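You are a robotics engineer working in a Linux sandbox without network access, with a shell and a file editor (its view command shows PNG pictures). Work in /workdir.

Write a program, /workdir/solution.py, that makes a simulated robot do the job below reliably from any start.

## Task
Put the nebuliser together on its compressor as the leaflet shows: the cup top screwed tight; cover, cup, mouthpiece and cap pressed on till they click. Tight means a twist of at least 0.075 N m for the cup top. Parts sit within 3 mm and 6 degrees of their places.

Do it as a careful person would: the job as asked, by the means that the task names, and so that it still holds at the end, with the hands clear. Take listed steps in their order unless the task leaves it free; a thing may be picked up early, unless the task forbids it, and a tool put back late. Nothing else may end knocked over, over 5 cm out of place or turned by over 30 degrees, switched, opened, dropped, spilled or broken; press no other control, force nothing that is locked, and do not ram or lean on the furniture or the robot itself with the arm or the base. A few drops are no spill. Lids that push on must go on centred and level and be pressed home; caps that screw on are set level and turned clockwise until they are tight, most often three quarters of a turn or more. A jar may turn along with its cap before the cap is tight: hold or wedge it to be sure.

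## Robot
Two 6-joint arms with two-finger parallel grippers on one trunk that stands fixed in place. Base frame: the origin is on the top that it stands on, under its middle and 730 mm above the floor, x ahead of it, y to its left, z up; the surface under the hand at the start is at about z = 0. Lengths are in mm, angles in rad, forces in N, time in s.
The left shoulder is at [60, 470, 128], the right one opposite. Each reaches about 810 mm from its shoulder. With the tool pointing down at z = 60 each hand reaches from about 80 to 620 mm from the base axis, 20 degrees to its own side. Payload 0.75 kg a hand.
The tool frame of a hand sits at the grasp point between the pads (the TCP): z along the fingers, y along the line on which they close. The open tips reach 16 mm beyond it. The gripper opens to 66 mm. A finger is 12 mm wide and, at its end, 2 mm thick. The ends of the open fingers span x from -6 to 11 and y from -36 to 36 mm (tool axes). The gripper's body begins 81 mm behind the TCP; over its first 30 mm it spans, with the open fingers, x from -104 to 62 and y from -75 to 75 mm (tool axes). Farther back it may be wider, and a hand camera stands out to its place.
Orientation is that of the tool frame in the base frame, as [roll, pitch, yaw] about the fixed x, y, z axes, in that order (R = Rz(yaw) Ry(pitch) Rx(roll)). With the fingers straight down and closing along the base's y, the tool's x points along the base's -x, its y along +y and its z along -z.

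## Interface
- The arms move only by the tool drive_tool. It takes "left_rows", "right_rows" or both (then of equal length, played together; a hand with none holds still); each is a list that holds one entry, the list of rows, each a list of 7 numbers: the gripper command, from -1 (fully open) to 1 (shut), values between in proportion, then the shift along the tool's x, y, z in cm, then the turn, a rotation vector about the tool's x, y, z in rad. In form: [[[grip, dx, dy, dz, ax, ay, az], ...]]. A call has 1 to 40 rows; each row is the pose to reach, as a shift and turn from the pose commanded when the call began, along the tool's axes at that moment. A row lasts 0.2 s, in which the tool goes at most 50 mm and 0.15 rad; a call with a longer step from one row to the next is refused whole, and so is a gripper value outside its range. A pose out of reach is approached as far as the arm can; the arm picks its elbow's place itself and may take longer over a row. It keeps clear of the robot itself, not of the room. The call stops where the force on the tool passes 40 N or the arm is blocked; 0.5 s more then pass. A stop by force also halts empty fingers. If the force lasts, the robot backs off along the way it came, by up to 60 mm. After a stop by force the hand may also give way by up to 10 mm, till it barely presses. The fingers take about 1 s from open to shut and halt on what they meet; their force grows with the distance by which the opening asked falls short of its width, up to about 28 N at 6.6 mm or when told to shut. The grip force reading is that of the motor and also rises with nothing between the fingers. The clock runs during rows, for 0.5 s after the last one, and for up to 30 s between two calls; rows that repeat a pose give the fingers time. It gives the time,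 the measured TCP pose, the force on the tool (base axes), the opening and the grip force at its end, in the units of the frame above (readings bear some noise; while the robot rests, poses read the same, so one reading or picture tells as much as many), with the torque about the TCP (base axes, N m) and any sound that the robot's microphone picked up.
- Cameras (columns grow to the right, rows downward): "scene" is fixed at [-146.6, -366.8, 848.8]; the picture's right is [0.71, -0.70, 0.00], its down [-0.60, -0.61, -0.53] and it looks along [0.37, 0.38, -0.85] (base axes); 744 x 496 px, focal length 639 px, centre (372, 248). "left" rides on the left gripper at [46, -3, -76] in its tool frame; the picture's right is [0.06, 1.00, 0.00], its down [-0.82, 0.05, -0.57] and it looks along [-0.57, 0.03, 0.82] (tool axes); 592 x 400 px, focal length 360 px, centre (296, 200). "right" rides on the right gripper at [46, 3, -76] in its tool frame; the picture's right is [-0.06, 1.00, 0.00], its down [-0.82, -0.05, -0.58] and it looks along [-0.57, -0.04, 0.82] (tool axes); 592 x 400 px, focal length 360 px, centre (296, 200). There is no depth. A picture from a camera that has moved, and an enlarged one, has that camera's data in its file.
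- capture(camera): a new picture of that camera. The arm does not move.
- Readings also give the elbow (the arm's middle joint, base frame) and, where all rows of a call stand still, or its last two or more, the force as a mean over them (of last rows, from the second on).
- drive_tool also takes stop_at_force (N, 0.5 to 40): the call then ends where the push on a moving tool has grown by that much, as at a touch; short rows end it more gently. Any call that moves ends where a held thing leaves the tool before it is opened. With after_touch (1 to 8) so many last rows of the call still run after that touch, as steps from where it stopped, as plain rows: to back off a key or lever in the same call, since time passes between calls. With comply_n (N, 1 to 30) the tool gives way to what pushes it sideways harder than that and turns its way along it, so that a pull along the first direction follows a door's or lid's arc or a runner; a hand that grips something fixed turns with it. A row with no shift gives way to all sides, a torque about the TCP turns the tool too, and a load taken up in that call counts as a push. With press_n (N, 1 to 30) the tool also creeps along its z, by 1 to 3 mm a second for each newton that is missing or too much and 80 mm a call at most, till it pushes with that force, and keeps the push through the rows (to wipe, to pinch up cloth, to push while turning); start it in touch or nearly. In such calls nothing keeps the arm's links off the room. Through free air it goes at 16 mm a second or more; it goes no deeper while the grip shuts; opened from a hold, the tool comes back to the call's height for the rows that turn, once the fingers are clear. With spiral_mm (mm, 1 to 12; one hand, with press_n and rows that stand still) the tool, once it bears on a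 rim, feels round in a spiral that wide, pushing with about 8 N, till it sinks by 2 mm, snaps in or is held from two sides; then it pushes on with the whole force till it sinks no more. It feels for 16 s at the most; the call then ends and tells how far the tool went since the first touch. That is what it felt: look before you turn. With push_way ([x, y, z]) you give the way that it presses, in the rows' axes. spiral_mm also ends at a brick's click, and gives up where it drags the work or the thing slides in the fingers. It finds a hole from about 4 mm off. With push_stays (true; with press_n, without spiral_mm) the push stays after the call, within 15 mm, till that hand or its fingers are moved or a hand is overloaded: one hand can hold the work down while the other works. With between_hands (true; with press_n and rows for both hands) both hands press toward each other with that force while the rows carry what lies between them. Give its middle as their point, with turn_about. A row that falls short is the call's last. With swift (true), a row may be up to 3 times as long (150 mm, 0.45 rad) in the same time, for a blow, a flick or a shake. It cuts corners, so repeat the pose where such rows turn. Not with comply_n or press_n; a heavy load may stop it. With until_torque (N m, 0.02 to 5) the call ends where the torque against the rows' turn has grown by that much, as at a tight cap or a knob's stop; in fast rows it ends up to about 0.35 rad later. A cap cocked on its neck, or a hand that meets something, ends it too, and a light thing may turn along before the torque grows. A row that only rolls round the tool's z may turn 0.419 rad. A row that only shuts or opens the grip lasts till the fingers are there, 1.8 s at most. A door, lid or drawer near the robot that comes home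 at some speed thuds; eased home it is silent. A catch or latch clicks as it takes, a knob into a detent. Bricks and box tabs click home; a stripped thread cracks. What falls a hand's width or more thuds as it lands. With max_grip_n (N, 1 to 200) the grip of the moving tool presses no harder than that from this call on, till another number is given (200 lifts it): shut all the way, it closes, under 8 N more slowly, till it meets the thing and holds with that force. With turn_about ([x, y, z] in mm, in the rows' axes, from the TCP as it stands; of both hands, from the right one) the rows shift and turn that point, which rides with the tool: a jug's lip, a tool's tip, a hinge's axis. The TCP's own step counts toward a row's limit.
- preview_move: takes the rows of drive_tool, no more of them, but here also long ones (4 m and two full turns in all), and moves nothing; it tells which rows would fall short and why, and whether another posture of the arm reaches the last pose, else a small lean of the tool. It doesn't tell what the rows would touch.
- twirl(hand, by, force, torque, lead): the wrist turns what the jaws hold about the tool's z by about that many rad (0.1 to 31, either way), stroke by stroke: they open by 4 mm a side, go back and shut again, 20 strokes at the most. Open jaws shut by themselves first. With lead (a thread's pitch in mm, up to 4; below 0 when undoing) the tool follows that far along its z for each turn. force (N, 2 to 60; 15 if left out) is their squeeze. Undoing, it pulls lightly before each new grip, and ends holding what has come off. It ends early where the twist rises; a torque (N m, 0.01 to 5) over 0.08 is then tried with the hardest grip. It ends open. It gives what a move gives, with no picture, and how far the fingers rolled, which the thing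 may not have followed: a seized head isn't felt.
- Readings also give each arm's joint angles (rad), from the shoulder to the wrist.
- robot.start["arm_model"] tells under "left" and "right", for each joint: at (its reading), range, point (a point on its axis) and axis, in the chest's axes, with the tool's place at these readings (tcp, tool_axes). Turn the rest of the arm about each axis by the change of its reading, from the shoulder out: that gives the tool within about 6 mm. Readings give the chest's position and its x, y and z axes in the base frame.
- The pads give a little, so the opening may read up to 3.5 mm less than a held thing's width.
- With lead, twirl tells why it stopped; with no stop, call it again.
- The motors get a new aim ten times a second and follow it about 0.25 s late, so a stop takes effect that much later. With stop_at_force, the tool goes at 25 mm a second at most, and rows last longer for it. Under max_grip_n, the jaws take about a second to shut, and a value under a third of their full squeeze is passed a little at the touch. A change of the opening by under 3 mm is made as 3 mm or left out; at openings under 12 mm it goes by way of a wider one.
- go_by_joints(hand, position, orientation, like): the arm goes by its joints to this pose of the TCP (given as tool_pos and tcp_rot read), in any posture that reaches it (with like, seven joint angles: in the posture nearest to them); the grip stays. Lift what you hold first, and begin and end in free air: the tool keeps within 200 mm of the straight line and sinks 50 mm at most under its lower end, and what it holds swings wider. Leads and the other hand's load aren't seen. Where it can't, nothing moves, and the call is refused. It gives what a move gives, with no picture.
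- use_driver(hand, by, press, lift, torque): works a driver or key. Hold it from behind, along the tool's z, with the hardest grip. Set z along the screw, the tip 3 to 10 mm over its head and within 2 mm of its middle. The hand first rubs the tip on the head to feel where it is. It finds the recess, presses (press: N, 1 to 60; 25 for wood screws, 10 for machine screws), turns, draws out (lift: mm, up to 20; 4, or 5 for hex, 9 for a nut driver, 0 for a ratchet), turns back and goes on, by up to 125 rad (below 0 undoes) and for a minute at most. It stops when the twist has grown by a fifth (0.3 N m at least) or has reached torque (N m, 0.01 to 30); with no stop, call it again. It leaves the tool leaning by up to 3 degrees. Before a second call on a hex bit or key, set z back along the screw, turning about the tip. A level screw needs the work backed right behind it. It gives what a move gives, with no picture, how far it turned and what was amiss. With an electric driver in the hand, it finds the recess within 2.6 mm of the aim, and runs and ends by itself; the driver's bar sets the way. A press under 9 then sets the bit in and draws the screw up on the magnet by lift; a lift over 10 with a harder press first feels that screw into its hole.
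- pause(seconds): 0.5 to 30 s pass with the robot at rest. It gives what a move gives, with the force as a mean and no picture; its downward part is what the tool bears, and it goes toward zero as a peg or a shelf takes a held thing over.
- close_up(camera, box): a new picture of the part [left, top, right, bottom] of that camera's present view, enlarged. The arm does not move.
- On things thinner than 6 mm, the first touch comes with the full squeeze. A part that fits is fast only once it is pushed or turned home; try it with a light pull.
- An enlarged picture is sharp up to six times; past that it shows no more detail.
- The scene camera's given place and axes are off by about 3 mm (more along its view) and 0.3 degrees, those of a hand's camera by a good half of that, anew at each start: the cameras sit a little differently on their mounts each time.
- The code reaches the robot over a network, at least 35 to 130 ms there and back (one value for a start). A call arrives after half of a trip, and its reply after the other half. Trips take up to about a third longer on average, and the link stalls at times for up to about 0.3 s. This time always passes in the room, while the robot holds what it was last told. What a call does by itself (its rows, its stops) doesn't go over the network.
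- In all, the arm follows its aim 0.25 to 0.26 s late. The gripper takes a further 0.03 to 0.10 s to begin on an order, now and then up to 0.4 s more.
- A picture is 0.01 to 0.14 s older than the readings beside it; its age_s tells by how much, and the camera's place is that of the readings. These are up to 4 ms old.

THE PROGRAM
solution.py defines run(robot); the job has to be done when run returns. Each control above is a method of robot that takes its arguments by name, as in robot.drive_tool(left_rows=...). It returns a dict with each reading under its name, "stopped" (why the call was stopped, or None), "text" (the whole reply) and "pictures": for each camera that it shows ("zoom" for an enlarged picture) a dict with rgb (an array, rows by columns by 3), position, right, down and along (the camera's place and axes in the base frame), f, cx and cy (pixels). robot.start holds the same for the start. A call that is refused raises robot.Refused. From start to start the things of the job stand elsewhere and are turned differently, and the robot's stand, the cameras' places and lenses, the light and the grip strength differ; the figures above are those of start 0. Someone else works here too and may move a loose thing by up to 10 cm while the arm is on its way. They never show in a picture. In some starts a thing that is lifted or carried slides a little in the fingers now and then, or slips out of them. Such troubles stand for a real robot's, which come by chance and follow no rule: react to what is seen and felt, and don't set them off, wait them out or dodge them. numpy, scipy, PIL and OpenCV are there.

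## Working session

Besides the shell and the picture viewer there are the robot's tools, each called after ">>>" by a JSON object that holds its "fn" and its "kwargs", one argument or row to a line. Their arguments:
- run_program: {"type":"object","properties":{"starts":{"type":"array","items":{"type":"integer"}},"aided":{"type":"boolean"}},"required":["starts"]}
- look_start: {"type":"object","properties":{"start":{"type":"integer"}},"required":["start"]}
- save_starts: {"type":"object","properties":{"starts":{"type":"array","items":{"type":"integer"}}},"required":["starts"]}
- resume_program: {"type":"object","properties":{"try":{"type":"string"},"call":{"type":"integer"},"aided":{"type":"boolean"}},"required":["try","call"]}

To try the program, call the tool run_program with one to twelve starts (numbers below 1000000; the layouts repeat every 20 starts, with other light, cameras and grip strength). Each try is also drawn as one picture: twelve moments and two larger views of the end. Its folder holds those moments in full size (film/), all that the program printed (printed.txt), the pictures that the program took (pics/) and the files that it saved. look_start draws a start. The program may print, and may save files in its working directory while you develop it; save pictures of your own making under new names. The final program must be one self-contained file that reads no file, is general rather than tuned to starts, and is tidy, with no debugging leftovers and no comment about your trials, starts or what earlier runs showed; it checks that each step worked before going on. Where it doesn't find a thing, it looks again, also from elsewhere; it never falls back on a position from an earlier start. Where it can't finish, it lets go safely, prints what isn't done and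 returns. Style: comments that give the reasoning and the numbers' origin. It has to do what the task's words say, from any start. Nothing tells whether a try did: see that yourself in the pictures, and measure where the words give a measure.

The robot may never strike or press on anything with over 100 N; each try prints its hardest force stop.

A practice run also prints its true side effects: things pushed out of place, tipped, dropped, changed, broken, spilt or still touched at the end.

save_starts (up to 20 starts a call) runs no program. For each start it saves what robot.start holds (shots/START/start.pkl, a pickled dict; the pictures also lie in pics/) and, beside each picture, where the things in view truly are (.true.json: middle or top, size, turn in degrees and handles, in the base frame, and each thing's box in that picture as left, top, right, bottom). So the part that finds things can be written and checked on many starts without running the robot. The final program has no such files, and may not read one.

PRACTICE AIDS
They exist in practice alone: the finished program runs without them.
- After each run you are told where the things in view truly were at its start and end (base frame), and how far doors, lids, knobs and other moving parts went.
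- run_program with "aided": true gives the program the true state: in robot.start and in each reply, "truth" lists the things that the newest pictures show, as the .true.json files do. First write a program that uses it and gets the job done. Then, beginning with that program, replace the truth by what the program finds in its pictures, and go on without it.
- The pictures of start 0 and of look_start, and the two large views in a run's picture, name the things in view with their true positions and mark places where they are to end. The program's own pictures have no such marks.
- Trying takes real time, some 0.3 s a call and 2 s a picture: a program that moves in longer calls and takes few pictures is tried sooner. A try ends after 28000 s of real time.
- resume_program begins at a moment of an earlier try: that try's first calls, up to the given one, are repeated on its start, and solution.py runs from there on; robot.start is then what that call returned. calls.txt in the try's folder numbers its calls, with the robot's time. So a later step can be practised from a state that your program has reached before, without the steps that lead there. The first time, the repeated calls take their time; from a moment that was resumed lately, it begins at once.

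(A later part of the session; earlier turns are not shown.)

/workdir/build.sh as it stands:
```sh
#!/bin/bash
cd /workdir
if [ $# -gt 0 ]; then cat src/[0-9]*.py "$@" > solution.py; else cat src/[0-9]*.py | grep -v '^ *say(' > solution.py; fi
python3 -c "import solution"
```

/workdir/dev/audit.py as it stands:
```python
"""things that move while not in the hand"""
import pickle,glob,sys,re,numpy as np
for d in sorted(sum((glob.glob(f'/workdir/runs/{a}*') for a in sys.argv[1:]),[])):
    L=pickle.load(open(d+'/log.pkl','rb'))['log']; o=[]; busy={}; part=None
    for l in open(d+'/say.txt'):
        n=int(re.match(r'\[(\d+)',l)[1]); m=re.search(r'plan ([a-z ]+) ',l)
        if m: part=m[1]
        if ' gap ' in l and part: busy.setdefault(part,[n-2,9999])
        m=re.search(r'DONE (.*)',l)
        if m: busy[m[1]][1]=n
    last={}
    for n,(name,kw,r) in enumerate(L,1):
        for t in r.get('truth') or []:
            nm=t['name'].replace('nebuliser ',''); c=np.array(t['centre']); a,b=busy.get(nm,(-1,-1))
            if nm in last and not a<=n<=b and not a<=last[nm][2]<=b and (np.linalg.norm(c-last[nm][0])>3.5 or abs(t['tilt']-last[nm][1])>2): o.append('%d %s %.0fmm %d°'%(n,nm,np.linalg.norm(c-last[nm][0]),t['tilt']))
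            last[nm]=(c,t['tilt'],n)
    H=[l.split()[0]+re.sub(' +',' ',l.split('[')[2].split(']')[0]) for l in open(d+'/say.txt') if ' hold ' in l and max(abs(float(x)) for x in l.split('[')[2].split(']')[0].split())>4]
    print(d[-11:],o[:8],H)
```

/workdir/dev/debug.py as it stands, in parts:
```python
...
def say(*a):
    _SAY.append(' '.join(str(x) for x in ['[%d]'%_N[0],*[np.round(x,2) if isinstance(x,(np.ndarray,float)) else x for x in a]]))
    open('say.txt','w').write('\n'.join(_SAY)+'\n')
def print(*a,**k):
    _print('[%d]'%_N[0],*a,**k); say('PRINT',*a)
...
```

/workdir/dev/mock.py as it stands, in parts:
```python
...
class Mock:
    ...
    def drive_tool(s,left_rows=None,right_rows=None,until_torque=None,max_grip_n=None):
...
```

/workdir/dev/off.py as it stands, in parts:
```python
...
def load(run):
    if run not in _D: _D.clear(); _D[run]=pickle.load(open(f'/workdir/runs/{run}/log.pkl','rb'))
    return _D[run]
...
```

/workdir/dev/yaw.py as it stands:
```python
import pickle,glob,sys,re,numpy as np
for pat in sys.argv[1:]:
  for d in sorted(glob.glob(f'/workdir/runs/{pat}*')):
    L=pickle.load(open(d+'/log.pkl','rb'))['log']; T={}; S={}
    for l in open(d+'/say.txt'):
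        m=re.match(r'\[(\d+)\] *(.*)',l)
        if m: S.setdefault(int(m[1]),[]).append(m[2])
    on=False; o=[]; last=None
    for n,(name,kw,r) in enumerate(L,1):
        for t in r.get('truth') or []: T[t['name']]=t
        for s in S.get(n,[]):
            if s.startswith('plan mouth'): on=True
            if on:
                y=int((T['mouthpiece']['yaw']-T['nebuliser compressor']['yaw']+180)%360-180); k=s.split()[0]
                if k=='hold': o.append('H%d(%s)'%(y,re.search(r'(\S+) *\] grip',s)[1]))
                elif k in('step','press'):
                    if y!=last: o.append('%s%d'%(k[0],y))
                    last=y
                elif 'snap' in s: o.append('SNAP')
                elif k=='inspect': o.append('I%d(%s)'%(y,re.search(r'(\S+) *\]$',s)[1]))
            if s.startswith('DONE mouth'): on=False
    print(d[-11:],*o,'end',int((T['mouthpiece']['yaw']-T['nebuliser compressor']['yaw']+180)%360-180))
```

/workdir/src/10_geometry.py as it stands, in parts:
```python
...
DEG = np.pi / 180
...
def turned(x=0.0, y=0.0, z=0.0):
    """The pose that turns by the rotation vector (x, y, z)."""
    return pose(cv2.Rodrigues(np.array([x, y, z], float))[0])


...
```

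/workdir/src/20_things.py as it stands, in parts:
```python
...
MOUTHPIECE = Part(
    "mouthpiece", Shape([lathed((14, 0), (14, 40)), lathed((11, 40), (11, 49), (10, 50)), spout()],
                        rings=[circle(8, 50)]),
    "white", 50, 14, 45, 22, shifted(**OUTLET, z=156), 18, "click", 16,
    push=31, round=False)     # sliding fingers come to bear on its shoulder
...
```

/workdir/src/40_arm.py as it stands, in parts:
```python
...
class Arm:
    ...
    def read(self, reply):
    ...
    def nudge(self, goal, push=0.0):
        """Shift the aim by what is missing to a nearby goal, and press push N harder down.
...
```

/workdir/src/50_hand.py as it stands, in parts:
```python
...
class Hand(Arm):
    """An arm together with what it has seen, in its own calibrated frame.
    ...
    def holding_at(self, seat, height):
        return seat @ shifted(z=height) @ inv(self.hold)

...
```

```bash
cd /workdir && cat > dev/x_yaw.py <<'E'

_lu=Hand.line_up
def _line_up(s):
    seat=_lu(s)
    k=int(s.robot.start['pictures']['left']['rgb'].sum())%4
    if s.part is MOUTHPIECE and k<2:
        say('FORCED',[-7,7][k]); seat=seat@turned(z=[-7,7][k]*DEG); s.nudge(s.holding_at(seat,s.part.meets+9))
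    return seat
Hand.line_up=_line_up
E
./build.sh dev/x_yaw.py dev/debug.py
```

```text
(no output)
```

>>> {"fn": "run_program", "kwargs": {
  "starts": [100,103,101,102,104,106,107,108,109,110,111,112],
  "aided": true
}}

```text
start 100: the program ran to its end; ended at 598 s after 436 calls; force stops 0; side effects: none; picture: runs/032_start100/film.png
truly, at the start (base frame, mm): nebuliser compressor middle [207.0, -10.0, 49.0], turned -5.0 degrees; air filter middle [243.0, 144.0, 15.0], turned -87.0 degrees; baffle middle [338.0, 235.0, 29.0], turned -87.0 degrees; filter cover middle [242.0, 228.0, 18.0], turned -87.0 degrees; nebuliser cup middle [340.0, 155.0, 32.0], turned -87.0 degrees; cup top middle [297.0, -217.0, 27.0], turned -110.0 degrees; mouthpiece middle [231.0, -282.0, 29.0], turned -110.0 degrees; valve cap middle [201.0, -174.0, 12.0], turned -105.0 degrees; nebuliser leaflet middle [518.0, -62.0, 133.0], turned -89.0 degrees; filter tray middle [292.0, 188.0, 7.0], turned -87.0 degrees; mouthpiece tray middle [238.0, -238.0, 7.0], turned -110.0 degrees
truly, at the end (base frame, mm): nebuliser compressor middle [208.0, -12.0, 49.0], turned -7.0 degrees; baffle middle [248.0, -17.0, 134.0], turned -126.0 degrees; filter cover middle [164.0, -2.0, 94.0], turned -124.0 degrees; nebuliser cup middle [247.0, -16.0, 112.0], turned -98.0 degrees; cup top middle [247.0, -16.0, 151.0], turned 59.0 degrees; mouthpiece middle [245.0, -38.0, 181.0], turned -7.0 degrees; valve cap middle [247.0, -16.0, 204.0], turned -100.0 degrees; mouthpiece tray middle [238.0, -238.0, 7.0], turned -110.0 degrees; filter tray middle [292.0, 189.0, 7.0], turned -87.0 degrees; nebuliser leaflet middle [518.0, -62.0, 133.0], turned -89.0 degrees
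[436] The nebuliser is put together.
[436] cpu 64 wall 706

start 103: the program ran to its end; ended at 737 s after 516 calls; force stops 0; side effects: none; picture: runs/032_start103/film.png
truly, at the start (base frame, mm): nebuliser compressor middle [161.0, -5.0, 49.0], turned -119.0 degrees; air filter middle [136.0, 178.0, 15.0], turned -90.0 degrees; baffle middle [236.0, 264.0, 29.0], turned -90.0 degrees; filter cover middle [140.0, 262.0, 18.0], turned -90.0 degrees; nebuliser cup middle [234.0, 184.0, 32.0], turned -90.0 degrees; cup top middle [222.0, -182.0, 27.0], turned -90.0 degrees; mouthpiece middle [182.0, -267.0, 29.0], turned -90.0 degrees; valve cap middle [117.0, -174.0, 12.0], turned -85.0 degrees; nebuliser leaflet middle [437.0, 61.0, 133.0], turned -97.0 degrees; filter tray middle [188.0, 220.0, 7.0], turned -90.0 degrees; mouthpiece tray middle [174.0, -223.0, 7.0], turned -90.0 degrees
truly, at the end (base frame, mm): nebuliser compressor middle [160.0, -6.0, 49.0], turned -118.0 degrees; baffle middle [141.0, -41.0, 134.0], turned -121.0 degrees; filter cover middle [186.0, 32.0, 94.0], turned -93.0 degrees; nebuliser cup middle [141.0, -41.0, 112.0], turned -113.0 degrees; cup top middle [141.0, -41.0, 151.0], turned 111.0 degrees; mouthpiece middle [122.0, -31.0, 181.0], turned -116.0 degrees; valve cap middle [141.0, -41.0, 204.0], turned -86.0 degrees; filter tray middle [188.0, 221.0, 7.0], turned -90.0 degrees; mouthpiece tray middle [174.0, -223.0, 7.0], turned -90.0 degrees; nebuliser leaflet middle [437.0, 61.0, 133.0], turned -97.0 degrees
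[516] The nebuliser is put together.
[516] cpu 94 wall 947

start 101: the program ran to its end; ended at 689 s after 498 calls; force stops 0; side effects: none; picture: runs/032_start101/film.png
truly, at the start (base frame, mm): nebuliser compressor middle [294.0, -89.0, 49.0], turned -180.0 degrees; air filter middle [287.0, 130.0, 15.0], turned -90.0 degrees; baffle middle [387.0, 216.0, 29.0], turned -90.0 degrees; filter cover middle [291.0, 214.0, 18.0], turned -90.0 degrees; nebuliser cup middle [385.0, 136.0, 32.0], turned -90.0 degrees; cup top middle [357.0, -267.0, 27.0], turned -101.0 degrees; mouthpiece middle [301.0, -342.0, 29.0], turned -101.0 degrees; valve cap middle [256.0, -238.0, 12.0], turned -97.0 degrees; mouthpiece tray middle [302.0, -297.0, 7.0], turned -101.0 degrees; nebuliser leaflet middle [579.0, -102.0, 133.0], turned -89.0 degrees; filter tray middle [339.0, 172.0, 7.0], turned -90.0 degrees
truly, at the end (base frame, mm): nebuliser compressor middle [294.0, -89.0, 49.0], turned -180.0 degrees; baffle middle [253.0, -89.0, 134.0], turned -124.0 degrees; filter cover middle [339.0, -94.0, 94.0], turned -77.0 degrees; nebuliser cup middle [254.0, -89.0, 112.0], turned -116.0 degrees; cup top middle [254.0, -89.0, 151.0], turned 108.0 degrees; mouthpiece middle [253.0, -67.0, 181.0], turned -180.0 degrees; valve cap middle [253.0, -89.0, 204.0], turned -84.0 degrees; mouthpiece tray middle [302.0, -297.0, 7.0], turned -101.0 degrees; filter tray middle [339.0, 172.0, 7.0], turned -90.0 degrees; nebuliser leaflet middle [579.0, -102.0, 133.0], turned -89.0 degrees
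[498] The nebuliser is put together.
[498] cpu 77 wall 865

start 102: the program ran to its end; ended at 696 s after 506 calls; force stops 0; side effects: none; picture: runs/032_start102/film.png
truly, at the start (base frame, mm): nebuliser compressor middle [273.0, -58.0, 49.0], turned -64.0 degrees; air filter middle [287.0, 149.0, 15.0], turned -89.0 degrees; baffle middle [385.0, 237.0, 29.0], turned -89.0 degrees; filter cover middle [289.0, 233.0, 18.0], turned -89.0 degrees; nebuliser cup middle [385.0, 157.0, 32.0], turned -89.0 degrees; cup top middle [343.0, -248.0, 27.0], turned -94.0 degrees; mouthpiece middle [297.0, -329.0, 29.0], turned -94.0 degrees; valve cap middle [240.0, -232.0, 12.0], turned -90.0 degrees; filter tray middle [338.0, 192.0, 7.0], turned -89.0 degrees; mouthpiece tray middle [292.0, -284.0, 7.0], turned -94.0 degrees; nebuliser leaflet middle [614.0, -12.0, 133.0], turned -89.0 degrees
truly, at the end (base frame, mm): nebuliser compressor middle [273.0, -58.0, 49.0], turned -64.0 degrees; baffle middle [290.0, -94.0, 134.0], turned -92.0 degrees; filter cover middle [257.0, -15.0, 94.0], turned -111.0 degrees; nebuliser cup middle [290.0, -94.0, 112.0], turned -112.0 degrees; cup top middle [290.0, -94.0, 151.0], turned 126.0 degrees; mouthpiece middle [271.0, -103.0, 181.0], turned -64.0 degrees; valve cap middle [290.0, -94.0, 204.0], turned -94.0 degrees; mouthpiece tray middle [292.0, -284.0, 7.0], turned -94.0 degrees; filter tray middle [337.0, 192.0, 7.0], turned -88.0 degrees
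[506] The nebuliser is put together.
[506] cpu 74 wall 878

start 104: the program ran to its end; ended at 703 s after 475 calls; force stops 0; side effects: none; picture: runs/032_start104/film.png
truly, at the start (base frame, mm): nebuliser compressor middle [185.0, -64.0, 49.0], turned -112.0 degrees; air filter middle [211.0, 172.0, 15.0], turned -95.0 degrees; baffle middle [318.0, 249.0, 29.0], turned -95.0 degrees; filter cover middle [222.0, 255.0, 18.0], turned -95.0 degrees; nebuliser cup middle [309.0, 170.0, 32.0], turned -95.0 degrees; cup top middle [286.0, -250.0, 27.0], turned -90.0 degrees; mouthpiece middle [246.0, -334.0, 29.0], turned -90.0 degrees; valve cap middle [182.0, -242.0, 12.0], turned -86.0 degrees; nebuliser leaflet middle [467.0, -146.0, 133.0], turned -92.0 degrees; filter tray middle [266.0, 209.0, 7.0], turned -95.0 degrees; mouthpiece tray middle [238.0, -290.0, 7.0], turned -90.0 degrees
truly, at the end (base frame, mm): nebuliser compressor middle [185.0, -64.0, 49.0], turned -112.0 degrees; baffle middle [170.0, -102.0, 134.0], turned -123.0 degrees; filter cover middle [206.0, -25.0, 94.0], turned -116.0 degrees; nebuliser cup middle [170.0, -102.0, 112.0], turned -125.0 degrees; cup top middle [170.0, -102.0, 151.0], turned 89.0 degrees; mouthpiece middle [150.0, -93.0, 181.0], turned -112.0 degrees; valve cap middle [170.0, -102.0, 204.0], turned -74.0 degrees; mouthpiece tray middle [238.0, -290.0, 7.0], turned -90.0 degrees; filter tray middle [265.0, 210.0, 7.0], turned -95.0 degrees; nebuliser leaflet middle [467.0, -146.0, 133.0], turned -92.0 degrees
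[475] The nebuliser is put together.
[475] cpu 82 wall 938

start 106: the program ran to its end; ended at 761 s after 526 calls; force stops 0; side effects: none; picture: runs/032_start106/film.png
truly, at the start (base frame, mm): nebuliser compressor middle [174.0, -75.0, 49.0], turned 170.0 degrees; air filter middle [200.0, 152.0, 15.0], turned -86.0 degrees; baffle middle [295.0, 244.0, 29.0], turned -86.0 degrees; filter cover middle [199.0, 236.0, 18.0], turned -86.0 degrees; nebuliser cup middle [298.0, 164.0, 32.0], turned -86.0 degrees; cup top middle [328.0, -287.0, 27.0], turned -97.0 degrees; mouthpiece middle [278.0, -365.0, 29.0], turned -97.0 degrees; valve cap middle [226.0, -265.0, 12.0], turned -93.0 degrees; nebuliser leaflet middle [496.0, 32.0, 133.0], turned -93.0 degrees; filter tray middle [249.0, 198.0, 7.0], turned -86.0 degrees; mouthpiece tray middle [275.0, -320.0, 7.0], turned -97.0 degrees
truly, at the end (base frame, mm): nebuliser compressor middle [174.0, -75.0, 49.0], turned 171.0 degrees; baffle middle [134.0, -68.0, 134.0], turned -116.0 degrees; filter cover middle [217.0, -88.0, 94.0], turned -99.0 degrees; nebuliser cup middle [134.0, -69.0, 112.0], turned -126.0 degrees; cup top middle [134.0, -69.0, 151.0], turned 154.0 degrees; mouthpiece middle [138.0, -47.0, 181.0], turned 171.0 degrees; valve cap middle [134.0, -69.0, 204.0], turned -63.0 degrees; mouthpiece tray middle [277.0, -320.0, 7.0], turned -97.0 degrees; filter tray middle [249.0, 198.0, 7.0], turned -86.0 degrees; nebuliser leaflet middle [496.0, 32.0, 133.0], turned -93.0 degrees
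[526] The nebuliser is put together.
[526] cpu 92 wall 944

start 107: the program ran to its end; ended at 903 s after 673 calls; force stops 1, the hardest at 40 N; side effects: none; picture: runs/032_start107/film.png
truly, at the start (base frame, mm): nebuliser compressor middle [320.0, -76.0, 49.0], turned -84.0 degrees; air filter middle [295.0, 170.0, 15.0], turned -85.0 degrees; baffle middle [387.0, 264.0, 29.0], turned -85.0 degrees; filter cover middle [292.0, 254.0, 18.0], turned -85.0 degrees; nebuliser cup middle [392.0, 184.0, 32.0], turned -85.0 degrees; cup top middle [403.0, -294.0, 27.0], turned -98.0 degrees; mouthpiece middle [353.0, -371.0, 29.0], turned -98.0 degrees; valve cap middle [301.0, -271.0, 12.0], turned -93.0 degrees; filter tray middle [343.0, 216.0, 7.0], turned -85.0 degrees; mouthpiece tray middle [350.0, -327.0, 7.0], turned -98.0 degrees; nebuliser leaflet middle [610.0, 33.0, 133.0], turned -83.0 degrees
truly, at the end (base frame, mm): nebuliser compressor middle [320.0, -76.0, 49.0], turned -84.0 degrees; baffle middle [324.0, -116.0, 134.0], turned -89.0 degrees; filter cover middle [320.0, -31.0, 94.0], turned -107.0 degrees; nebuliser cup middle [324.0, -116.0, 112.0], turned -79.0 degrees; cup top middle [324.0, -116.0, 151.0], turned 128.0 degrees; mouthpiece middle [302.0, -118.0, 181.0], turned -83.0 degrees; valve cap middle [324.0, -116.0, 204.0], turned -79.0 degrees; mouthpiece tray middle [350.0, -326.0, 7.0], turned -98.0 degrees; filter tray middle [343.0, 217.0, 7.0], turned -85.0 degrees
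[218] With the cup: it is on its seat, but not fast
[516] With the mouthpiece: it is on its seat, but not fast
[545] With the mouthpiece: it is on its seat, but not fast
[574] With the mouthpiece: it is on its seat, but not fast
[673] The nebuliser is put together.
[673] cpu 103 wall 1078

start 108: the program ran to its end; ended at 705 s after 496 calls; force stops 0; side effects: none; picture: runs/032_start108/film.png
truly, at the start (base frame, mm): nebuliser compressor middle [213.0, -18.0, 49.0], turned -130.0 degrees; air filter middle [249.0, 174.0, 15.0], turned -83.0 degrees; baffle middle [337.0, 272.0, 29.0], turned -83.0 degrees; filter cover middle [242.0, 258.0, 18.0], turned -83.0 degrees; nebuliser cup middle [345.0, 192.0, 32.0], turned -83.0 degrees; cup top middle [351.0, -234.0, 27.0], turned -93.0 degrees; mouthpiece middle [307.0, -316.0, 29.0], turned -93.0 degrees; valve cap middle [247.0, -220.0, 12.0], turned -89.0 degrees; filter tray middle [295.0, 222.0, 7.0], turned -83.0 degrees; mouthpiece tray middle [301.0, -272.0, 7.0], turned -93.0 degrees; nebuliser leaflet middle [545.0, 7.0, 133.0], turned -88.0 degrees
truly, at the end (base frame, mm): nebuliser compressor middle [213.0, -19.0, 49.0], turned -130.0 degrees; baffle middle [188.0, -50.0, 134.0], turned -134.0 degrees; filter cover middle [246.0, 13.0, 94.0], turned -102.0 degrees; nebuliser cup middle [188.0, -49.0, 112.0], turned -105.0 degrees; cup top middle [188.0, -49.0, 151.0], turned 71.0 degrees; mouthpiece middle [171.0, -35.0, 181.0], turned -130.0 degrees; valve cap middle [188.0, -49.0, 204.0], turned -69.0 degrees; mouthpiece tray middle [301.0, -271.0, 7.0], turned -93.0 degrees; filter tray middle [295.0, 222.0, 7.0], turned -83.0 degrees
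[496] The nebuliser is put together.
[496] cpu 88 wall 874

start 109: the program ran to its end; ended at 765 s after 533 calls; force stops 0; side effects: none; picture: runs/032_start109/film.png
truly, at the start (base frame, mm): nebuliser compressor middle [205.0, -86.0, 49.0], turned -87.0 degrees; air filter middle [212.0, 164.0, 15.0], turned -90.0 degrees; baffle middle [312.0, 250.0, 29.0], turned -90.0 degrees; filter cover middle [216.0, 248.0, 18.0], turned -90.0 degrees; nebuliser cup middle [310.0, 170.0, 32.0], turned -90.0 degrees; cup top middle [292.0, -250.0, 27.0], turned -88.0 degrees; mouthpiece middle [255.0, -335.0, 29.0], turned -88.0 degrees; valve cap middle [188.0, -245.0, 12.0], turned -84.0 degrees; mouthpiece tray middle [245.0, -291.0, 7.0], turned -88.0 degrees; filter tray middle [264.0, 206.0, 7.0], turned -90.0 degrees; nebuliser leaflet middle [519.0, -18.0, 133.0], turned -94.0 degrees
truly, at the end (base frame, mm): nebuliser compressor middle [205.0, -87.0, 49.0], turned -87.0 degrees; baffle middle [208.0, -127.0, 134.0], turned -91.0 degrees; filter cover middle [208.0, -41.0, 94.0], turned -108.0 degrees; nebuliser cup middle [207.0, -127.0, 112.0], turned -89.0 degrees; cup top middle [207.0, -127.0, 151.0], turned 84.0 degrees; mouthpiece middle [185.0, -127.0, 181.0], turned -89.0 degrees; valve cap middle [207.0, -127.0, 204.0], turned -98.0 degrees; mouthpiece tray middle [246.0, -291.0, 7.0], turned -88.0 degrees; filter tray middle [263.0, 207.0, 7.0], turned -90.0 degrees
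[533] The nebuliser is put together.
[533] cpu 90 wall 936

start 110: the program ran to its end; ended at 810 s after 549 calls; force stops 0; side effects: none; picture: runs/032_start110/film.png
truly, at the start (base frame, mm): nebuliser compressor middle [369.0, -68.0, 49.0], turned -75.0 degrees; air filter middle [310.0, 165.0, 15.0], turned -80.0 degrees; baffle middle [393.0, 268.0, 29.0], turned -80.0 degrees; filter cover middle [299.0, 249.0, 18.0], turned -80.0 degrees; nebuliser cup middle [406.0, 189.0, 32.0], turned -80.0 degrees; cup top middle [389.0, -288.0, 27.0], turned -100.0 degrees; mouthpiece middle [335.0, -363.0, 29.0], turned -100.0 degrees; valve cap middle [288.0, -261.0, 12.0], turned -96.0 degrees; filter tray middle [354.0, 216.0, 7.0], turned -80.0 degrees; mouthpiece tray middle [335.0, -319.0, 7.0], turned -100.0 degrees; nebuliser leaflet middle [603.0, -153.0, 133.0], turned -93.0 degrees
truly, at the end (base frame, mm): nebuliser compressor middle [369.0, -69.0, 49.0], turned -76.0 degrees; baffle middle [379.0, -109.0, 134.0], turned -78.0 degrees; filter cover middle [363.0, -25.0, 94.0], turned -97.0 degrees; nebuliser cup middle [378.0, -108.0, 112.0], turned -76.0 degrees; cup top middle [378.0, -108.0, 151.0], turned 99.0 degrees; mouthpiece middle [357.0, -114.0, 181.0], turned -76.0 degrees; valve cap middle [378.0, -109.0, 204.0], turned -89.0 degrees; mouthpiece tray middle [334.0, -319.0, 7.0], turned -100.0 degrees; filter tray middle [354.0, 216.0, 7.0], turned -79.0 degrees; nebuliser leaflet middle [603.0, -153.0, 133.0], turned -93.0 degrees
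[549] The nebuliser is put together.
[549] cpu 96 wall 993

start 111: the program ran to its end; ended at 711 s after 490 calls; force stops 0; side effects: none; picture: runs/032_start111/film.png
truly, at the start (base frame, mm): nebuliser compressor middle [155.0, -9.0, 49.0], turned -88.0 degrees; air filter middle [79.0, 159.0, 15.0], turned -92.0 degrees; baffle middle [182.0, 242.0, 29.0], turned -92.0 degrees; filter cover middle [86.0, 243.0, 18.0], turned -92.0 degrees; nebuliser cup middle [177.0, 162.0, 32.0], turned -92.0 degrees; cup top middle [162.0, -215.0, 27.0], turned -99.0 degrees; mouthpiece middle [110.0, -292.0, 29.0], turned -99.0 degrees; valve cap middle [60.0, -191.0, 12.0], turned -94.0 degrees; nebuliser leaflet middle [386.0, -23.0, 133.0], turned -96.0 degrees; filter tray middle [132.0, 199.0, 7.0], turned -92.0 degrees; mouthpiece tray middle [108.0, -247.0, 7.0], turned -99.0 degrees
truly, at the end (base frame, mm): nebuliser compressor middle [155.0, -9.0, 49.0], turned -88.0 degrees; baffle middle [156.0, -50.0, 134.0], turned -110.0 degrees; filter cover middle [158.0, 36.0, 94.0], turned -86.0 degrees; nebuliser cup middle [156.0, -49.0, 112.0], turned -100.0 degrees; cup top middle [156.0, -49.0, 151.0], turned 90.0 degrees; mouthpiece middle [134.0, -50.0, 181.0], turned -88.0 degrees; valve cap middle [156.0, -49.0, 204.0], turned -108.0 degrees; mouthpiece tray middle [108.0, -247.0, 7.0], turned -99.0 degrees; filter tray middle [132.0, 200.0, 7.0], turned -92.0 degrees; nebuliser leaflet middle [386.0, -23.0, 133.0], turned -96.0 degrees
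[490] The nebuliser is put together.
[490] cpu 96 wall 936

start 112: the program ran to its end; ended at 654 s after 476 calls; force stops 0; side effects: none; picture: runs/032_start112/film.png
truly, at the start (base frame, mm): nebuliser compressor middle [206.0, 2.0, 49.0], turned -109.0 degrees; air filter middle [140.0, 194.0, 15.0], turned -90.0 degrees; baffle middle [240.0, 280.0, 29.0], turned -90.0 degrees; filter cover middle [144.0, 278.0, 18.0], turned -90.0 degrees; nebuliser cup middle [238.0, 200.0, 32.0], turned -90.0 degrees; cup top middle [242.0, -189.0, 27.0], turned -81.0 degrees; mouthpiece middle [216.0, -279.0, 29.0], turned -81.0 degrees; valve cap middle [137.0, -198.0, 12.0], turned -76.0 degrees; nebuliser leaflet middle [465.0, 14.0, 133.0], turned -95.0 degrees; filter tray middle [192.0, 236.0, 7.0], turned -90.0 degrees; mouthpiece tray middle [201.0, -237.0, 7.0], turned -81.0 degrees
truly, at the end (base frame, mm): nebuliser compressor middle [206.0, 2.0, 49.0], turned -109.0 degrees; baffle middle [193.0, -36.0, 134.0], turned -118.0 degrees; filter cover middle [225.0, 43.0, 94.0], turned -86.0 degrees; nebuliser cup middle [193.0, -36.0, 112.0], turned -109.0 degrees; cup top middle [193.0, -36.0, 151.0], turned 118.0 degrees; mouthpiece middle [173.0, -29.0, 181.0], turned -109.0 degrees; valve cap middle [193.0, -36.0, 204.0], turned -75.0 degrees; mouthpiece tray middle [201.0, -237.0, 7.0], turned -81.0 degrees; filter tray middle [192.0, 235.0, 7.0], turned -90.0 degrees; nebuliser leaflet middle [465.0, 14.0, 133.0], turned -95.0 degrees
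[476] The nebuliser is put together.
[476] cpu 68 wall 818
```

```bash
cd /workdir; python3 dev/audit.py 032; grep -c FORCED runs/032*/say.txt | grep -v ":0"; python3 dev/yaw.py 032; for r in $(grep -l FORCED runs/032*/say.txt); do echo $r; awk '/FORCED/,/DONE mouth/' $r | grep "FORCED\|inspect\|gap\|end\|!!\|lowered" | cut -c1-150; done
```

```text
32_start100 [] []
32_start101 [] []
32_start102 [] []
32_start103 [] []
32_start104 [] []
32_start106 ['25 air filter 95mm 0°'] []
32_start107 [] []
32_start108 ['258 cup top 68mm 0°'] []
32_start109 ['20 air filter 70mm 0°'] []
32_start110 [] ['[394]-1.05 -0.83 -0.52 -0.05 -0.05 -4.18']
32_start111 [] []
32_start112 [] []
runs/032_start103/say.txt:1
runs/032_start108/say.txt:1
runs/032_start110/say.txt:1
runs/032_start111/say.txt:1
32_start100 H1(-0.09) s1 s0 s1 s0 p1 p0 SNAP I0(-0.07) end 0
32_start101 H1(0.31) s0 s1 s0 SNAP I0(-0.09) end 0
32_start102 H0(-0.05) s0 p1 p0 p-1 p0 p-1 SNAP I-1(-0.78) end 0
32_start103 H1(-0.94) s-5 s-4 s-3 s-5 p-6 SNAP I-6(-5.34) s0 s1 s2 I2(2.6) end 2
32_start104 H0(0.29) s0 s-1 s0 SNAP I0(-0.39) end 0
32_start106 H0(0.34) s-1 s0 s-1 s0 SNAP I0(0.24) end 0
32_start107 H1(1.06) s0 I0(0.3) I0(0.34) I0(0.36) I0(0.43) p1 I1(0.48) end 1
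32_start108 H1(1.37) s7 s8 s7 s8 s7 SNAP p8 I8(7.61) s1 s0 I0(-0.09) end 0
32_start109 H0(-0.06) s0 s-1 s0 s-1 s0 p-1 SNAP p-2 I-2(-1.32) end -2
32_start110 H-4(-4.18) s7 s6 s7 s6 s5 s7 p6 SNAP p7 I7(6.61) s-1 I-1(-0.52) end 0
32_start111 H0(-0.17) s7 SNAP I7(6.86) s2 s1 s0 I0(0.23) end 0
32_start112 H1(0.77) s0 s1 s0 SNAP I0(0.06) end 0
runs/032_start103/say.txt
[402] FORCED -7
[422] lowered 5.59
[437]    !! drive_tool ['heard: snap']
[438] end [1.08 0.49 0.23] True
[445] inspect mouthpiece 0.89 [ 0.04 -0.07  0.27] [-0.81  1.73 -5.34]
[452] gap 20.5
[460] lowered 0.24
[460] end [ 0.13 -0.21  0.24] True
[467] inspect mouthpiece 0.9 [ 0.19 -0.03  0.2 ] [ 0.56 -0.39  2.6 ]
runs/032_start108/say.txt
[392] FORCED 7
[411] lowered 5.38
[420]    !! drive_tool ['heard: snap']
[421] end [0.75 0.53 0.03] True
[428] inspect mouthpiece 0.91 [-0.04 -0.02  0.08] [0.33 0.35 7.61]
[435] gap 20.8
[443] lowered -0.02
[443] end [-0.69 -0.74 -0.02] True
[450] inspect mouthpiece 0.9 [ 0.2   0.1  -0.03] [ 0.19 -0.26 -0.09]
runs/032_start110/say.txt
[395] FORCED 7
[415] lowered 5.2
[434]    !! drive_tool ['heard: snap']
[435] end [ 0.52 -0.51 -0.4 ] True
[442] inspect mouthpiece 0.83 [-0.27  0.79 -0.46] [0.78 1.01 6.61]
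[448] gap 20.9
[456] lowered -0.5
[456] end [ 0.16  0.98 -0.5 ] True
[463] inspect mouthpiece 0.83 [-0.09  0.62 -0.54] [-0.14 -0.11 -0.52]
runs/032_start111/say.txt
[384] FORCED 7
[404] lowered 4.9
[417]    !! drive_tool ['heard: snap']
[418] end [-0.02 -0.17 -0.47] True
[425] inspect mouthpiece 0.84 [-0.1   0.06 -0.17] [-0.39  0.16  6.86]
[432] gap 20.4
[440] lowered -0.56
[440] end [-1.08  0.17 -0.56] True
[447] inspect mouthpiece 0.86 [-0.02 -0.02 -0.07] [-0.02 -0.35  0.23]
```

```bash
cd /workdir && awk '/plan mouth/,/DONE mouth/' runs/032_start107/say.txt | cut -c1-160 | grep -v "travel\|track" | head -90
```

```text
[428] plan mouthpiece 37.25 51.16 12.0
[431] spot mouthpiece [ 385.03 -381.78    4.06] -99.04 0.85
[436] at grasp 0.89 [-0.44 -0.41  0.49]
[438] gap 20.3
[445] hold 0.88 [-0.66  0.51  0.34  0.06 -0.26  1.06] grip point [ 3.46 -0.11 13.34] 20.3
[447]    step [-0.47 -1.2  23.4 ] 0.35 [2.9 2.7 6.1]
[448]    step [-0.99 -0.86 22.59] 0.28 [0.8 2.5 5.1]
[449]    step [-0.62 -1.3  20.38] 0.43 [-0.3  0.7  5.1]
[450]    step [-0.51 -0.54 18.88] 0.33 [1.3 2.1 6.5]
[451]    step [ 1.16  0.76 16.38] 0.5 [2.8 2.8 6.3]
[452]    step [ 0.26 -0.33 14.14] 0.45 [2.2 3.6 5.9]
[453]    step [-0.08  0.05 12.22] 0.3 [5.1 7.5 9.6]
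[454]    step [ 0.12  0.13 10.32] 0.3 [1.9 2.1 5.6]
[455]    step [ 0.22  0.12 10.12] 0.3 [ 4.3  6.1 10.1]
[456]    step [0.32 0.11 8.72] 0.3 [4.3 5.9 9.9]
[457]    step [0.22 0.25 6.54] 0.3 [ 4.2  6.2 11.7]
[458]    roll 0.88 0.07
[459]    step [0.2  0.54 5.73] 0.17 [ 7.8  8.7 14.3]
[460]    roll 0.89 0.02
[461]    step [0.17 0.55 5.66] 0.03 [ 3.5  3.3 11.2]
[462]    roll 0.89 -0.02
[463]    step [0.27 0.61 5.37] 0.06 [ 5.8  6.4 17.3]
[464]    roll 0.89 0.01
[465]    step [0.04 0.69 5.03] 0.4 [ 5.   5.4 18.8]
[466]    roll 0.89 -0.02
[466] lowered 5.03
[467]    press [-0.1  -0.2  -0.09] [ 0.4  0.7 14.1]
[468]    roll 0.9 0.0
[469]    press [-0.11 -0.2  -0.39] [ 4.3  6.1 21. ]
[470]    roll 0.89 -0.0
[471]    press [-0.51 -0.39 -0.59] [ 5.8  5.3 22.1]
[472]    roll 0.9 0.02
[473]    press [-0.51 -0.38 -0.57] [ 2.1  1.9 19.4]
[474]    roll 0.9 -0.0
[475]    press [-0.1  -0.69 -1.8 ] [ 4.   5.4 19.8]
[476]    roll 0.89 -0.03
[477]    press [-0.19 -0.36 -4.64] [ 3.7  4.6 23.1]
[478]    press [-0.09 -0.37 -4.64] [ 1.8  2.2 25.2]
[479]    press [ 0.18 -0.05 -4.77] [ 1.9  3.8 26.1]
[480]    press [-0.02 -0.02 -4.75] [ 0.5  1.6 27. ]
[481]    press [ 0.08 -0.12 -4.85] [ 3.1  5.9 33.9]
[482] end [0.38 0.7  0.25] False
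[489] inspect mouthpiece 0.89 [-0.15  0.29 -0.22] [-0.37 -0.17  0.3 ]
[499]    press [-0.01 -0.    0.07] [ 5.3  6.8 10. ]
[500]    press [-0.31 -0.4   0.05] [-0.8 -2.   4.7]
[501]    press [-0.11 -0.3   0.08] [ 5.8  8.4 13.6]
[502]    press [-0.11 -0.31  0.05] [-0.6  0.2  8.8]
[503]    press [-0.01 -0.31  0.07] [ 5.   6.4 15.5]
[504]    press [-0.01 -0.39  0.11] [ 2.9  3.7 13.7]
[505]    press [-0.01 -0.39  0.02] [ 5.9  7.7 20.3]
[506]    press [-0.01 -0.39  0.02] [ 4.3  6.2 20.4]
[507]    press [-0.01 -0.4   0.09] [-0.2  0.4 18.6]
[508]    press [ 0.09 -0.4   0.1 ] [ 4.1  5.9 24.3]
[509]    press [ 0.09 -0.42  0.06] [ 4.1  6.4 26.5]
[510]    press [ 0.09 -0.52  0.06] [-2.5 -1.7 21.7]
[511]    press [ 0.09 -0.62  0.06] [ 3.3  3.7 28.4]
[512]    press [ 0.19 -0.42  0.08] [-1.6 -0.3 28.6]
[513]    press [-0.01 -0.5   0.1 ] [-1.8 -1.5 27.3]
[514]    press [-0.01 -0.49  0.03] [ 3.2  5.2 35.7]
[516] PRINT With the mouthpiece: it is on its seat, but not fast
[520] inspect mouthpiece 0.88 [-0.22  0.35 -0.46] [-0.22 -0.32  0.34]
[530]    press [-0.01 -0.11  0.05] [4.6 3.3 7.9]
[531]    press [-0.01 -0.11  0.07] [ 7.8  9.1 14.7]
[532]    press [-0.21 -0.31 -0.01] [ 6.8  9.3 16.2]
[533]    press [-0.21 -0.29  0.01] [ 0.  -0.8 11. ]
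[534]    press [-0.11 -0.19  0.01] [ 4.7  5.3 16.5]
[535]    press [-0.21 -0.18  0.03] [ 4.   6.7 18.1]
[536]    press [-0.21 -0.09  0.11] [ 1.9  3.1 16.3]
[537]    press [-0.21 -0.51 -0.02] [-1.9 -1.6 17.9]
[538]    press [-0.11 -0.51 -0.02] [ 0.1  1.3 20.5]
[539]    press [ 0.09 -0.32  0.1 ] [ 4.4  6.4 27.4]
[540]    press [-0.01 -0.31  0.01] [ 6.2  8.6 31.3]
[541]    press [-0.12 -0.3   0.03] [ 1.1  1.3 27.3]
[542]    press [-0.21 -0.29  0.02] [ 0.4  2.4 27.5]
[543]    press [-0.21 -0.29  0.02] [ 6.   7.6 35.8]
[545] PRINT With the mouthpiece: it is on its seat, but not fast
[549] inspect mouthpiece 0.88 [-0.15  0.36 -0.42] [-0.21 -0.39  0.36]
[559]    press [ 0.1  -0.13 -0.05] [ 8.3 11.8 11.5]
[560]    press [ 0.1  -0.13  0.08] [2.4 3.9 6.3]
[561]    press [-0.   -0.19  0.04] [1.8 4.2 8.1]
[562]    press [-0.   -0.29  0.04] [ 7.1  9.4 14.3]
[563]    press [-0.01 -0.17 -0.03] [ 3.7  5.3 11. ]
[564]    press [-0.11 -0.27 -0.03] [ 0.6  2.3 10. ]
[565]    press [-0.11 -0.27 -0.02] [ 5.5  7.5 16.7]
[566]    press [ 0.2  -0.53  0.2 ] [ 4.1  4.4 18.3]
[567]    press [ 0.2  -0.63  0.12] [ 7.7  9.2 24.5]
[568]    press [ 0.19 -0.62  0.15] [ 5.6  7.2 24. ]
[569]    press [ 0.29 -0.62  0.15] [ 0.2 -0.1 21.9]
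[570]    press [-0.02 -0.46  0.04] [ 6.8 10.1 30.7]
[571]    press [ 0.09 -0.58  0.11] [ 5.4  7.3 31.5]
```

```bash
cd /workdir && cat dev/tr.py; python3 dev/tr.py 032_start108 428 450 "cup top,mouthpiece,nebuliser cup" | cut -c1-260; python3 dev/tr.py 032_start103 450 467 "cup top,mouthpiece,nebuliser cup" | cut -c1-260
```

```text
"""tr.py RUN a b name[,name]: say lines merged with truth changes"""
import pickle,sys,re
run,a,b,names=sys.argv[1],int(sys.argv[2]),int(sys.argv[3]),sys.argv[4].split(',')
D=pickle.load(open(f'/workdir/runs/{run}/log.pkl','rb')); last={}; S={}
import os
for l in open(f'/workdir/runs/{run}/'+('say.txt' if os.path.exists(f'/workdir/runs/{run}/say.txt') else 'printed.txt')):
    m=re.match(r'\[(\d+)\] *(.*)',l)
    if m: S.setdefault(int(m[1]),[]).append(re.sub(' +',' ',m[2])[:90])
for n,(name,kw,r) in enumerate(D['log'],1):
    o=[]
    for t in r.get('truth') or []:
        nm=t['name'].replace('nebuliser ','')
        if nm in names:
            v=(*map(int,t['centre']),int(t['yaw']),t['tilt'])
            if last.get(nm)!=v: o.append('%s%s'%(nm[:4],v))
            last[nm]=v
    if a<=n<=b and (o or n in S): print(n,*S.get(n,[]),'|',*o)
428 inspect mouthpiece 0.91 [-0.04 -0.02 0.08] [0.33 0.35 7.61] |
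429 travel 1.36 True |
430 travel 1.09 True |
431 travel 0.8 True |
435 gap 20.8 |
436 | mout(171, -36, 181, -128, 0)
437 | mout(171, -36, 181, -129, 0)
438 step [ 0.28 -0.03 -0.04] 0.23 [ 2.9 11. 3.1] |
439 roll 0.88 1.06 |
440 step [-0.47 -0.47 -0.09] 0.57 [ 2.6 10.3 7.3] | mout(171, -35, 181, -130, 0)
441 roll 0.88 0.35 |
442 step [-0.69 -0.74 -0.02] 0.98 [ 2.9 11.1 8. ] |
443 roll 0.88 0.12 lowered -0.02 end [-0.69 -0.74 -0.02] True |
446 travel 1.09 True |
447 travel 3.04 True |
448 travel 0.86 True |
449 track 0.86 0.87 0.39 0.03 454 |
450 inspect mouthpiece 0.9 [ 0.2 0.1 -0.03] [ 0.19 -0.26 -0.09] DONE mouthpiece plan valve cap 54.61 74.37 12.0 |
452 gap 20.5 |
453 | cup (141, -41, 151, 109, 0) mout(122, -30, 182, -120, 0)
454 | cup (141, -41, 151, 110, 0) mout(122, -30, 182, -118, 0)
455 step [ 0.09 -0.2 0.45] 0.26 [ -3. -12. -2.4] | mout(122, -30, 181, -118, 0)
456 roll 0.76 -4.64 |
457 step [-0.06 -0.22 0.42] 0.11 [ -2. -10.5 -0.4] | cup (141, -41, 151, 111, 0) mout(122, -31, 181, -117, 1)
458 roll 0.8 -0.98 |
459 step [ 0.13 -0.21 0.24] 0.48 [ -3. -13. -0.1] | mout(122, -31, 181, -116, 1)
460 roll 0.81 -0.44 lowered 0.24 end [ 0.13 -0.21 0.24] True |
463 travel 1.06 True |
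464 travel 0.7 True |
465 travel 1.3 True |
466 track 0.84 0.84 0.22 0.05 424 |
467 inspect mouthpiece 0.9 [ 0.19 -0.03 0.2 ] [ 0.56 -0.39 2.6 ] DONE mouthpiece plan valve cap 79.62 79.52 12.0 |
```

```bash
cd /workdir && sed -n '474,486p' runs/032_start107/calls.txt | cut -c1-120; cat > solution.py <<'E'
import numpy as np,re
from scipy.spatial.transform import Rotation
def run(robot):
    r=robot.pause(seconds=0.5); o=[]
    for k in range(26):
        R=Rotation.from_euler('xyz',r['right_tcp_rot']).as_matrix()
        r=robot.drive_tool(right_rows=[[[1,*(R.T@[0,0,.15]).tolist(),0,0,0]]])
        T={t['name']:t['centre'][2] for t in r.get('truth',[])}
        o.append('%.1f/%.0f/%s%s'%(r['right_tool_pos'][2],r['right_force'][2],[T.get(n) for n in('mouthpiece','cup top')],re.findall('heard.*',r['text']) or ''))
    print(*o)
E
```

```text
474 700.4 s close_up
475 701.5 s drive_tool
476 701.6 s close_up
477 702.7 s drive_tool
478 703.5 s drive_tool
479 704.2 s drive_tool
480 705.0 s drive_tool
481 705.8 s drive_tool
482 708.4 s drive_tool
483 709.1 s drive_tool
484 710.5 s drive_tool
485 712.1 s drive_tool
486 713.4 s drive_tool
```

>>> {"fn": "resume_program", "kwargs": {
  "try": "032_start107",
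  "call": 482,
  "aided": true
}}

```text
start 107: the program ran to its end; ended at 729 s after 27 calls; force stops 0; side effects: neb mouthpiece is still touched; picture: runs/033_start107/film.png
truly, at the start (base frame, mm): nebuliser compressor middle [320.0, -76.0, 49.0], turned -84.0 degrees; air filter middle [295.0, 170.0, 15.0], turned -85.0 degrees; baffle middle [387.0, 264.0, 29.0], turned -85.0 degrees; filter cover middle [292.0, 254.0, 18.0], turned -85.0 degrees; nebuliser cup middle [392.0, 184.0, 32.0], turned -85.0 degrees; cup top middle [403.0, -294.0, 27.0], turned -98.0 degrees; mouthpiece middle [353.0, -371.0, 29.0], turned -98.0 degrees; valve cap middle [301.0, -271.0, 12.0], turned -93.0 degrees; filter tray middle [343.0, 216.0, 7.0], turned -85.0 degrees; mouthpiece tray middle [350.0, -327.0, 7.0], turned -98.0 degrees; nebuliser leaflet middle [610.0, 33.0, 133.0], turned -83.0 degrees
truly, at the end (base frame, mm): nebuliser compressor middle [317.0, -81.0, 49.0], turned -89.0 degrees; baffle middle [318.0, -122.0, 134.0], turned -94.0 degrees; filter cover middle [322.0, -36.0, 94.0], turned -112.0 degrees; nebuliser cup middle [318.0, -121.0, 112.0], turned -84.0 degrees; cup top middle [318.0, -121.0, 151.0], turned 122.0 degrees; mouthpiece middle [298.0, -122.0, 198.0], turned -84.0 degrees; valve cap middle [301.0, -271.0, 12.0], turned -93.0 degrees; filter tray middle [343.0, 217.0, 7.0], turned -85.0 degrees; mouthpiece tray middle [350.0, -326.0, 7.0], turned -98.0 degrees; nebuliser leaflet middle [610.0, 33.0, 133.0], turned -83.0 degrees
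212.1/11/[181.0, 151.0] 212.1/6/[181.0, 151.0] 212.2/3/[181.0, 151.0] 212.2/1/[181.0, 151.0] 212.2/-1/[181.0, 151.0] 212.3/-3/[181.0, 151.0] 212.5/-4/[181.0, 151.0] 212.7/-5/[181.0, 151.0] 212.6/-7/[181.0, 152.0] 213.0/-9/[182.0, 152.0] 213.1/-10/[182.0, 152.0] 213.3/-13/[182.0, 152.0] 213.1/-13/[182.0, 152.0] 213.3/-14/[182.0, 152.0] 213.9/-16/[182.0, 152.0] 214.0/-17/[182.0, 152.0] 214.1/-18/[182.0, 152.0] 213.8/-21/[182.0, 151.0] 215.2/-19/[183.0, 152.0] 215.3/-21/[184.0, 152.0] 217.1/-21/[185.0, 153.0] 218.1/-16/[187.0, 152.0] 222.2/-12/[191.0, 151.0] 223.7/-12/[193.0, 151.0] 226.1/-9/[195.0, 151.0]['heard: pop'] 228.9/-7/[198.0, 151.0]
```

>>> {"fn": "resume_program", "kwargs": {
  "try": "032_start108",
  "call": 421,
  "aided": true
}}

```text
start 108: the program ran to its end; ended at 640 s after 27 calls; force stops 0; side effects: neb mouthpiece is still touched; picture: runs/034_start108/film.png
truly, at the start (base frame, mm): nebuliser compressor middle [213.0, -18.0, 49.0], turned -130.0 degrees; air filter middle [249.0, 174.0, 15.0], turned -83.0 degrees; baffle middle [337.0, 272.0, 29.0], turned -83.0 degrees; filter cover middle [242.0, 258.0, 18.0], turned -83.0 degrees; nebuliser cup middle [345.0, 192.0, 32.0], turned -83.0 degrees; cup top middle [351.0, -234.0, 27.0], turned -93.0 degrees; mouthpiece middle [307.0, -316.0, 29.0], turned -93.0 degrees; valve cap middle [247.0, -220.0, 12.0], turned -89.0 degrees; filter tray middle [295.0, 222.0, 7.0], turned -83.0 degrees; mouthpiece tray middle [301.0, -272.0, 7.0], turned -93.0 degrees; nebuliser leaflet middle [545.0, 7.0, 133.0], turned -88.0 degrees
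truly, at the end (base frame, mm): nebuliser compressor middle [199.0, -36.0, 56.0], turned -125.0 degrees; baffle middle [182.0, -61.0, 145.0], turned -129.0 degrees; filter cover middle [232.0, 2.0, 96.0], turned -97.0 degrees; nebuliser cup middle [181.0, -63.0, 123.0], turned -100.0 degrees; cup top middle [183.0, -59.0, 162.0], turned 76.0 degrees; mouthpiece middle [165.0, -46.0, 194.0], turned -118.0 degrees; valve cap middle [247.0, -220.0, 12.0], turned -89.0 degrees; filter tray middle [295.0, 222.0, 7.0], turned -83.0 degrees; mouthpiece tray middle [301.0, -271.0, 7.0], turned -93.0 degrees; nebuliser leaflet middle [545.0, 7.0, 133.0], turned -88.0 degrees
217.4/12/[181.0, 151.0] 217.4/5/[181.0, 151.0] 217.3/3/[181.0, 151.0] 217.3/1/[181.0, 151.0] 217.3/-3/[181.0, 151.0] 217.3/-6/[181.0, 151.0] 217.3/-8/[181.0, 151.0] 217.4/-10/[182.0, 151.0] 217.4/-11/[182.0, 151.0] 217.5/-12/[182.0, 151.0] 217.7/-14/[182.0, 151.0] 217.4/-15/[182.0, 151.0] 217.4/-17/[182.0, 151.0] 217.4/-19/[182.0, 151.0] 217.5/-20/[182.0, 151.0] 218.6/-20/[183.0, 152.0] 219.1/-21/[184.0, 152.0] 220.3/-22/[185.0, 153.0] 221.2/-23/[185.0, 154.0] 221.6/-23/[186.0, 154.0] 223.7/-23/[188.0, 156.0] 224.6/-23/[189.0, 157.0] 225.2/-22/[189.0, 158.0] 227.2/-23/[191.0, 159.0] 228.5/-24/[193.0, 161.0] 230.7/-23/[194.0, 162.0]
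```

```bash
cd /workdir && cat > dev/back.py <<'E'
import pickle,glob,sys,re,numpy as np
for pat in sys.argv[1:]:
  o=[]
  for d in sorted(glob.glob(f'/workdir/runs/{pat}*')):
    L=pickle.load(open(d+'/log.pkl','rb'))['log']; T={}; Y=[]; W=[int(m[1]) for m in re.finditer(r'\[(\d+)\] +wind',open(d+'/say.txt').read())]
    if not W: continue
    for n,(name,kw,r) in enumerate(L,1):
        for t in r.get('truth') or []: T[t['name']]=t
        if n>=W[0]-1: Y.append(T['cup top']['yaw']-T['nebuliser cup']['yaw'])
    Y=np.degrees(np.unwrap(np.radians(Y))); o.append('%s:%d/+%d'%(d[-3:],Y.min()-Y[0],round(Y[-1]-Y.min())))
  print(*o)
E
python3 dev/back.py 030 031 032; grep -h "wind" runs/032_start103/say.txt | tail -14
```

```text
t42:-541/+0 t74:-538/+0 t81:-540/+0 t82:-541/+0 t84:-540/+0 t86:-537/+0 t87:-541/+1 t88:-538/+0 t89:-538/+0 t90:-539/+0 t91:-540/+0 t92:-541/+0
103:-540/+0 105:-542/+1 114:-539/+0 117:-554/+0 t93:-541/+0 t94:-540/+0 t95:-540/+0 t96:-539/+0 t97:-540/+0 t98:-537/+0 t99:-538/+1
100:-540/+0 101:-540/+0 102:-543/+0 103:-539/+3 104:-540/+0 106:-540/+0 107:-540/+1 108:-540/+0 109:-539/+0 110:-540/+1 111:-541/+0 112:-540/+0
[336]    wind 2.19 0.03 0 48.5
[337]    wind 1.71 0.07 0 48.5
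[338]    wind 1.23 0.07 0 48.5
[339]    wind 0.75 0.06 0 48.5
[340]    wind 0.28 0.11 0 48.5
[341]    wind 0.04 0.17 0 48.5
[354]    wind 3.08 0.01 0 48.5
[355]    wind 3.08 0.2 0 48.5
[356]    wind 3.07 0.21 1 48.5
[357]    wind 3.07 0.3 2 48.5
[358]    wind 3.07 0.29 3 48.5
[359]    wind 3.07 0.22 4 48.5
[360]    wind 3.07 0.25 5 48.5
[361]    wind 3.07 0.21 6 48.5
```

```bash
cd /workdir && ./build.sh && (python3 -m pyflakes solution.py; python3 -m pycodestyle --max-line-length=100 solution.py) 2>&1 | head; awk 'length>100{print FILENAME": "FNR": "length}' solution.py | wc -l; awk 'length>100{print FNR": "$0}' solution.py; grep -n "fit(\[" solution.py | cut -c1-140; wc -l solution.py
```

```text
python3.13: No module named pyflakes
python3.13: No module named pycodestyle
7
195:                       for out, half_width, half_height in ((10, 8.8, 7.5), (40, 12.5, 8), (58, 13, 7.3))])
913:         """How far the hand at goal stays from the things around it, but a part that it opens for."""
944:         """Rise to a safe height, cross over and come down at goal, with empty fingers so far open."""
962:             tips = point + height * ((0, 0, 1) - way * np.tan(min(lean + more + 23 * DEG, 50 * DEG)))
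1025:         if found.support < 0.4 or strayed > 2.5 or apart > 1 and free.support > found.support + 0.12:
1256:             self.drive([shifted(z=-sunk * k / len(aims)) @ aim for k, aim in enumerate(aims[::-1], 1)])
1383:                 stopped = self.twist(axis, np.arange(0.04, min(stroke, 0.5), 0.04), until_torque=0.1)
516:            rough = fit([view], shape, guess, 10, guess, slack)
517:            best = max(best, fit([view], shape, rough.pose, 5, guess, slack),
558:        found = fit([view], part.shape, guess, step, guess, [5, 5, 1, 0.003, 0.003, 0.1])
621:        tips = fit([View(picture, self.mount)], FINGERTIPS, np.eye(4), 5, np.eye(4),
1021:        found = fit([view], shape, known, 4, known, [0.15, 0.15, 0.15, 3e-4, 3e-4, 2e-3])
1022:        free = fit([view], shape, known, 8, known, [5, 5, 0.15, 3e-4, 3e-4, 0.05])
1110:            found = fit([view], part.shape, grid[merit.argmax()] @ guess, 1.5, guess, slack)
1117:            best = fit([view], part.shape, spun, 1.0, spun, slack)
1521 solution.py
```

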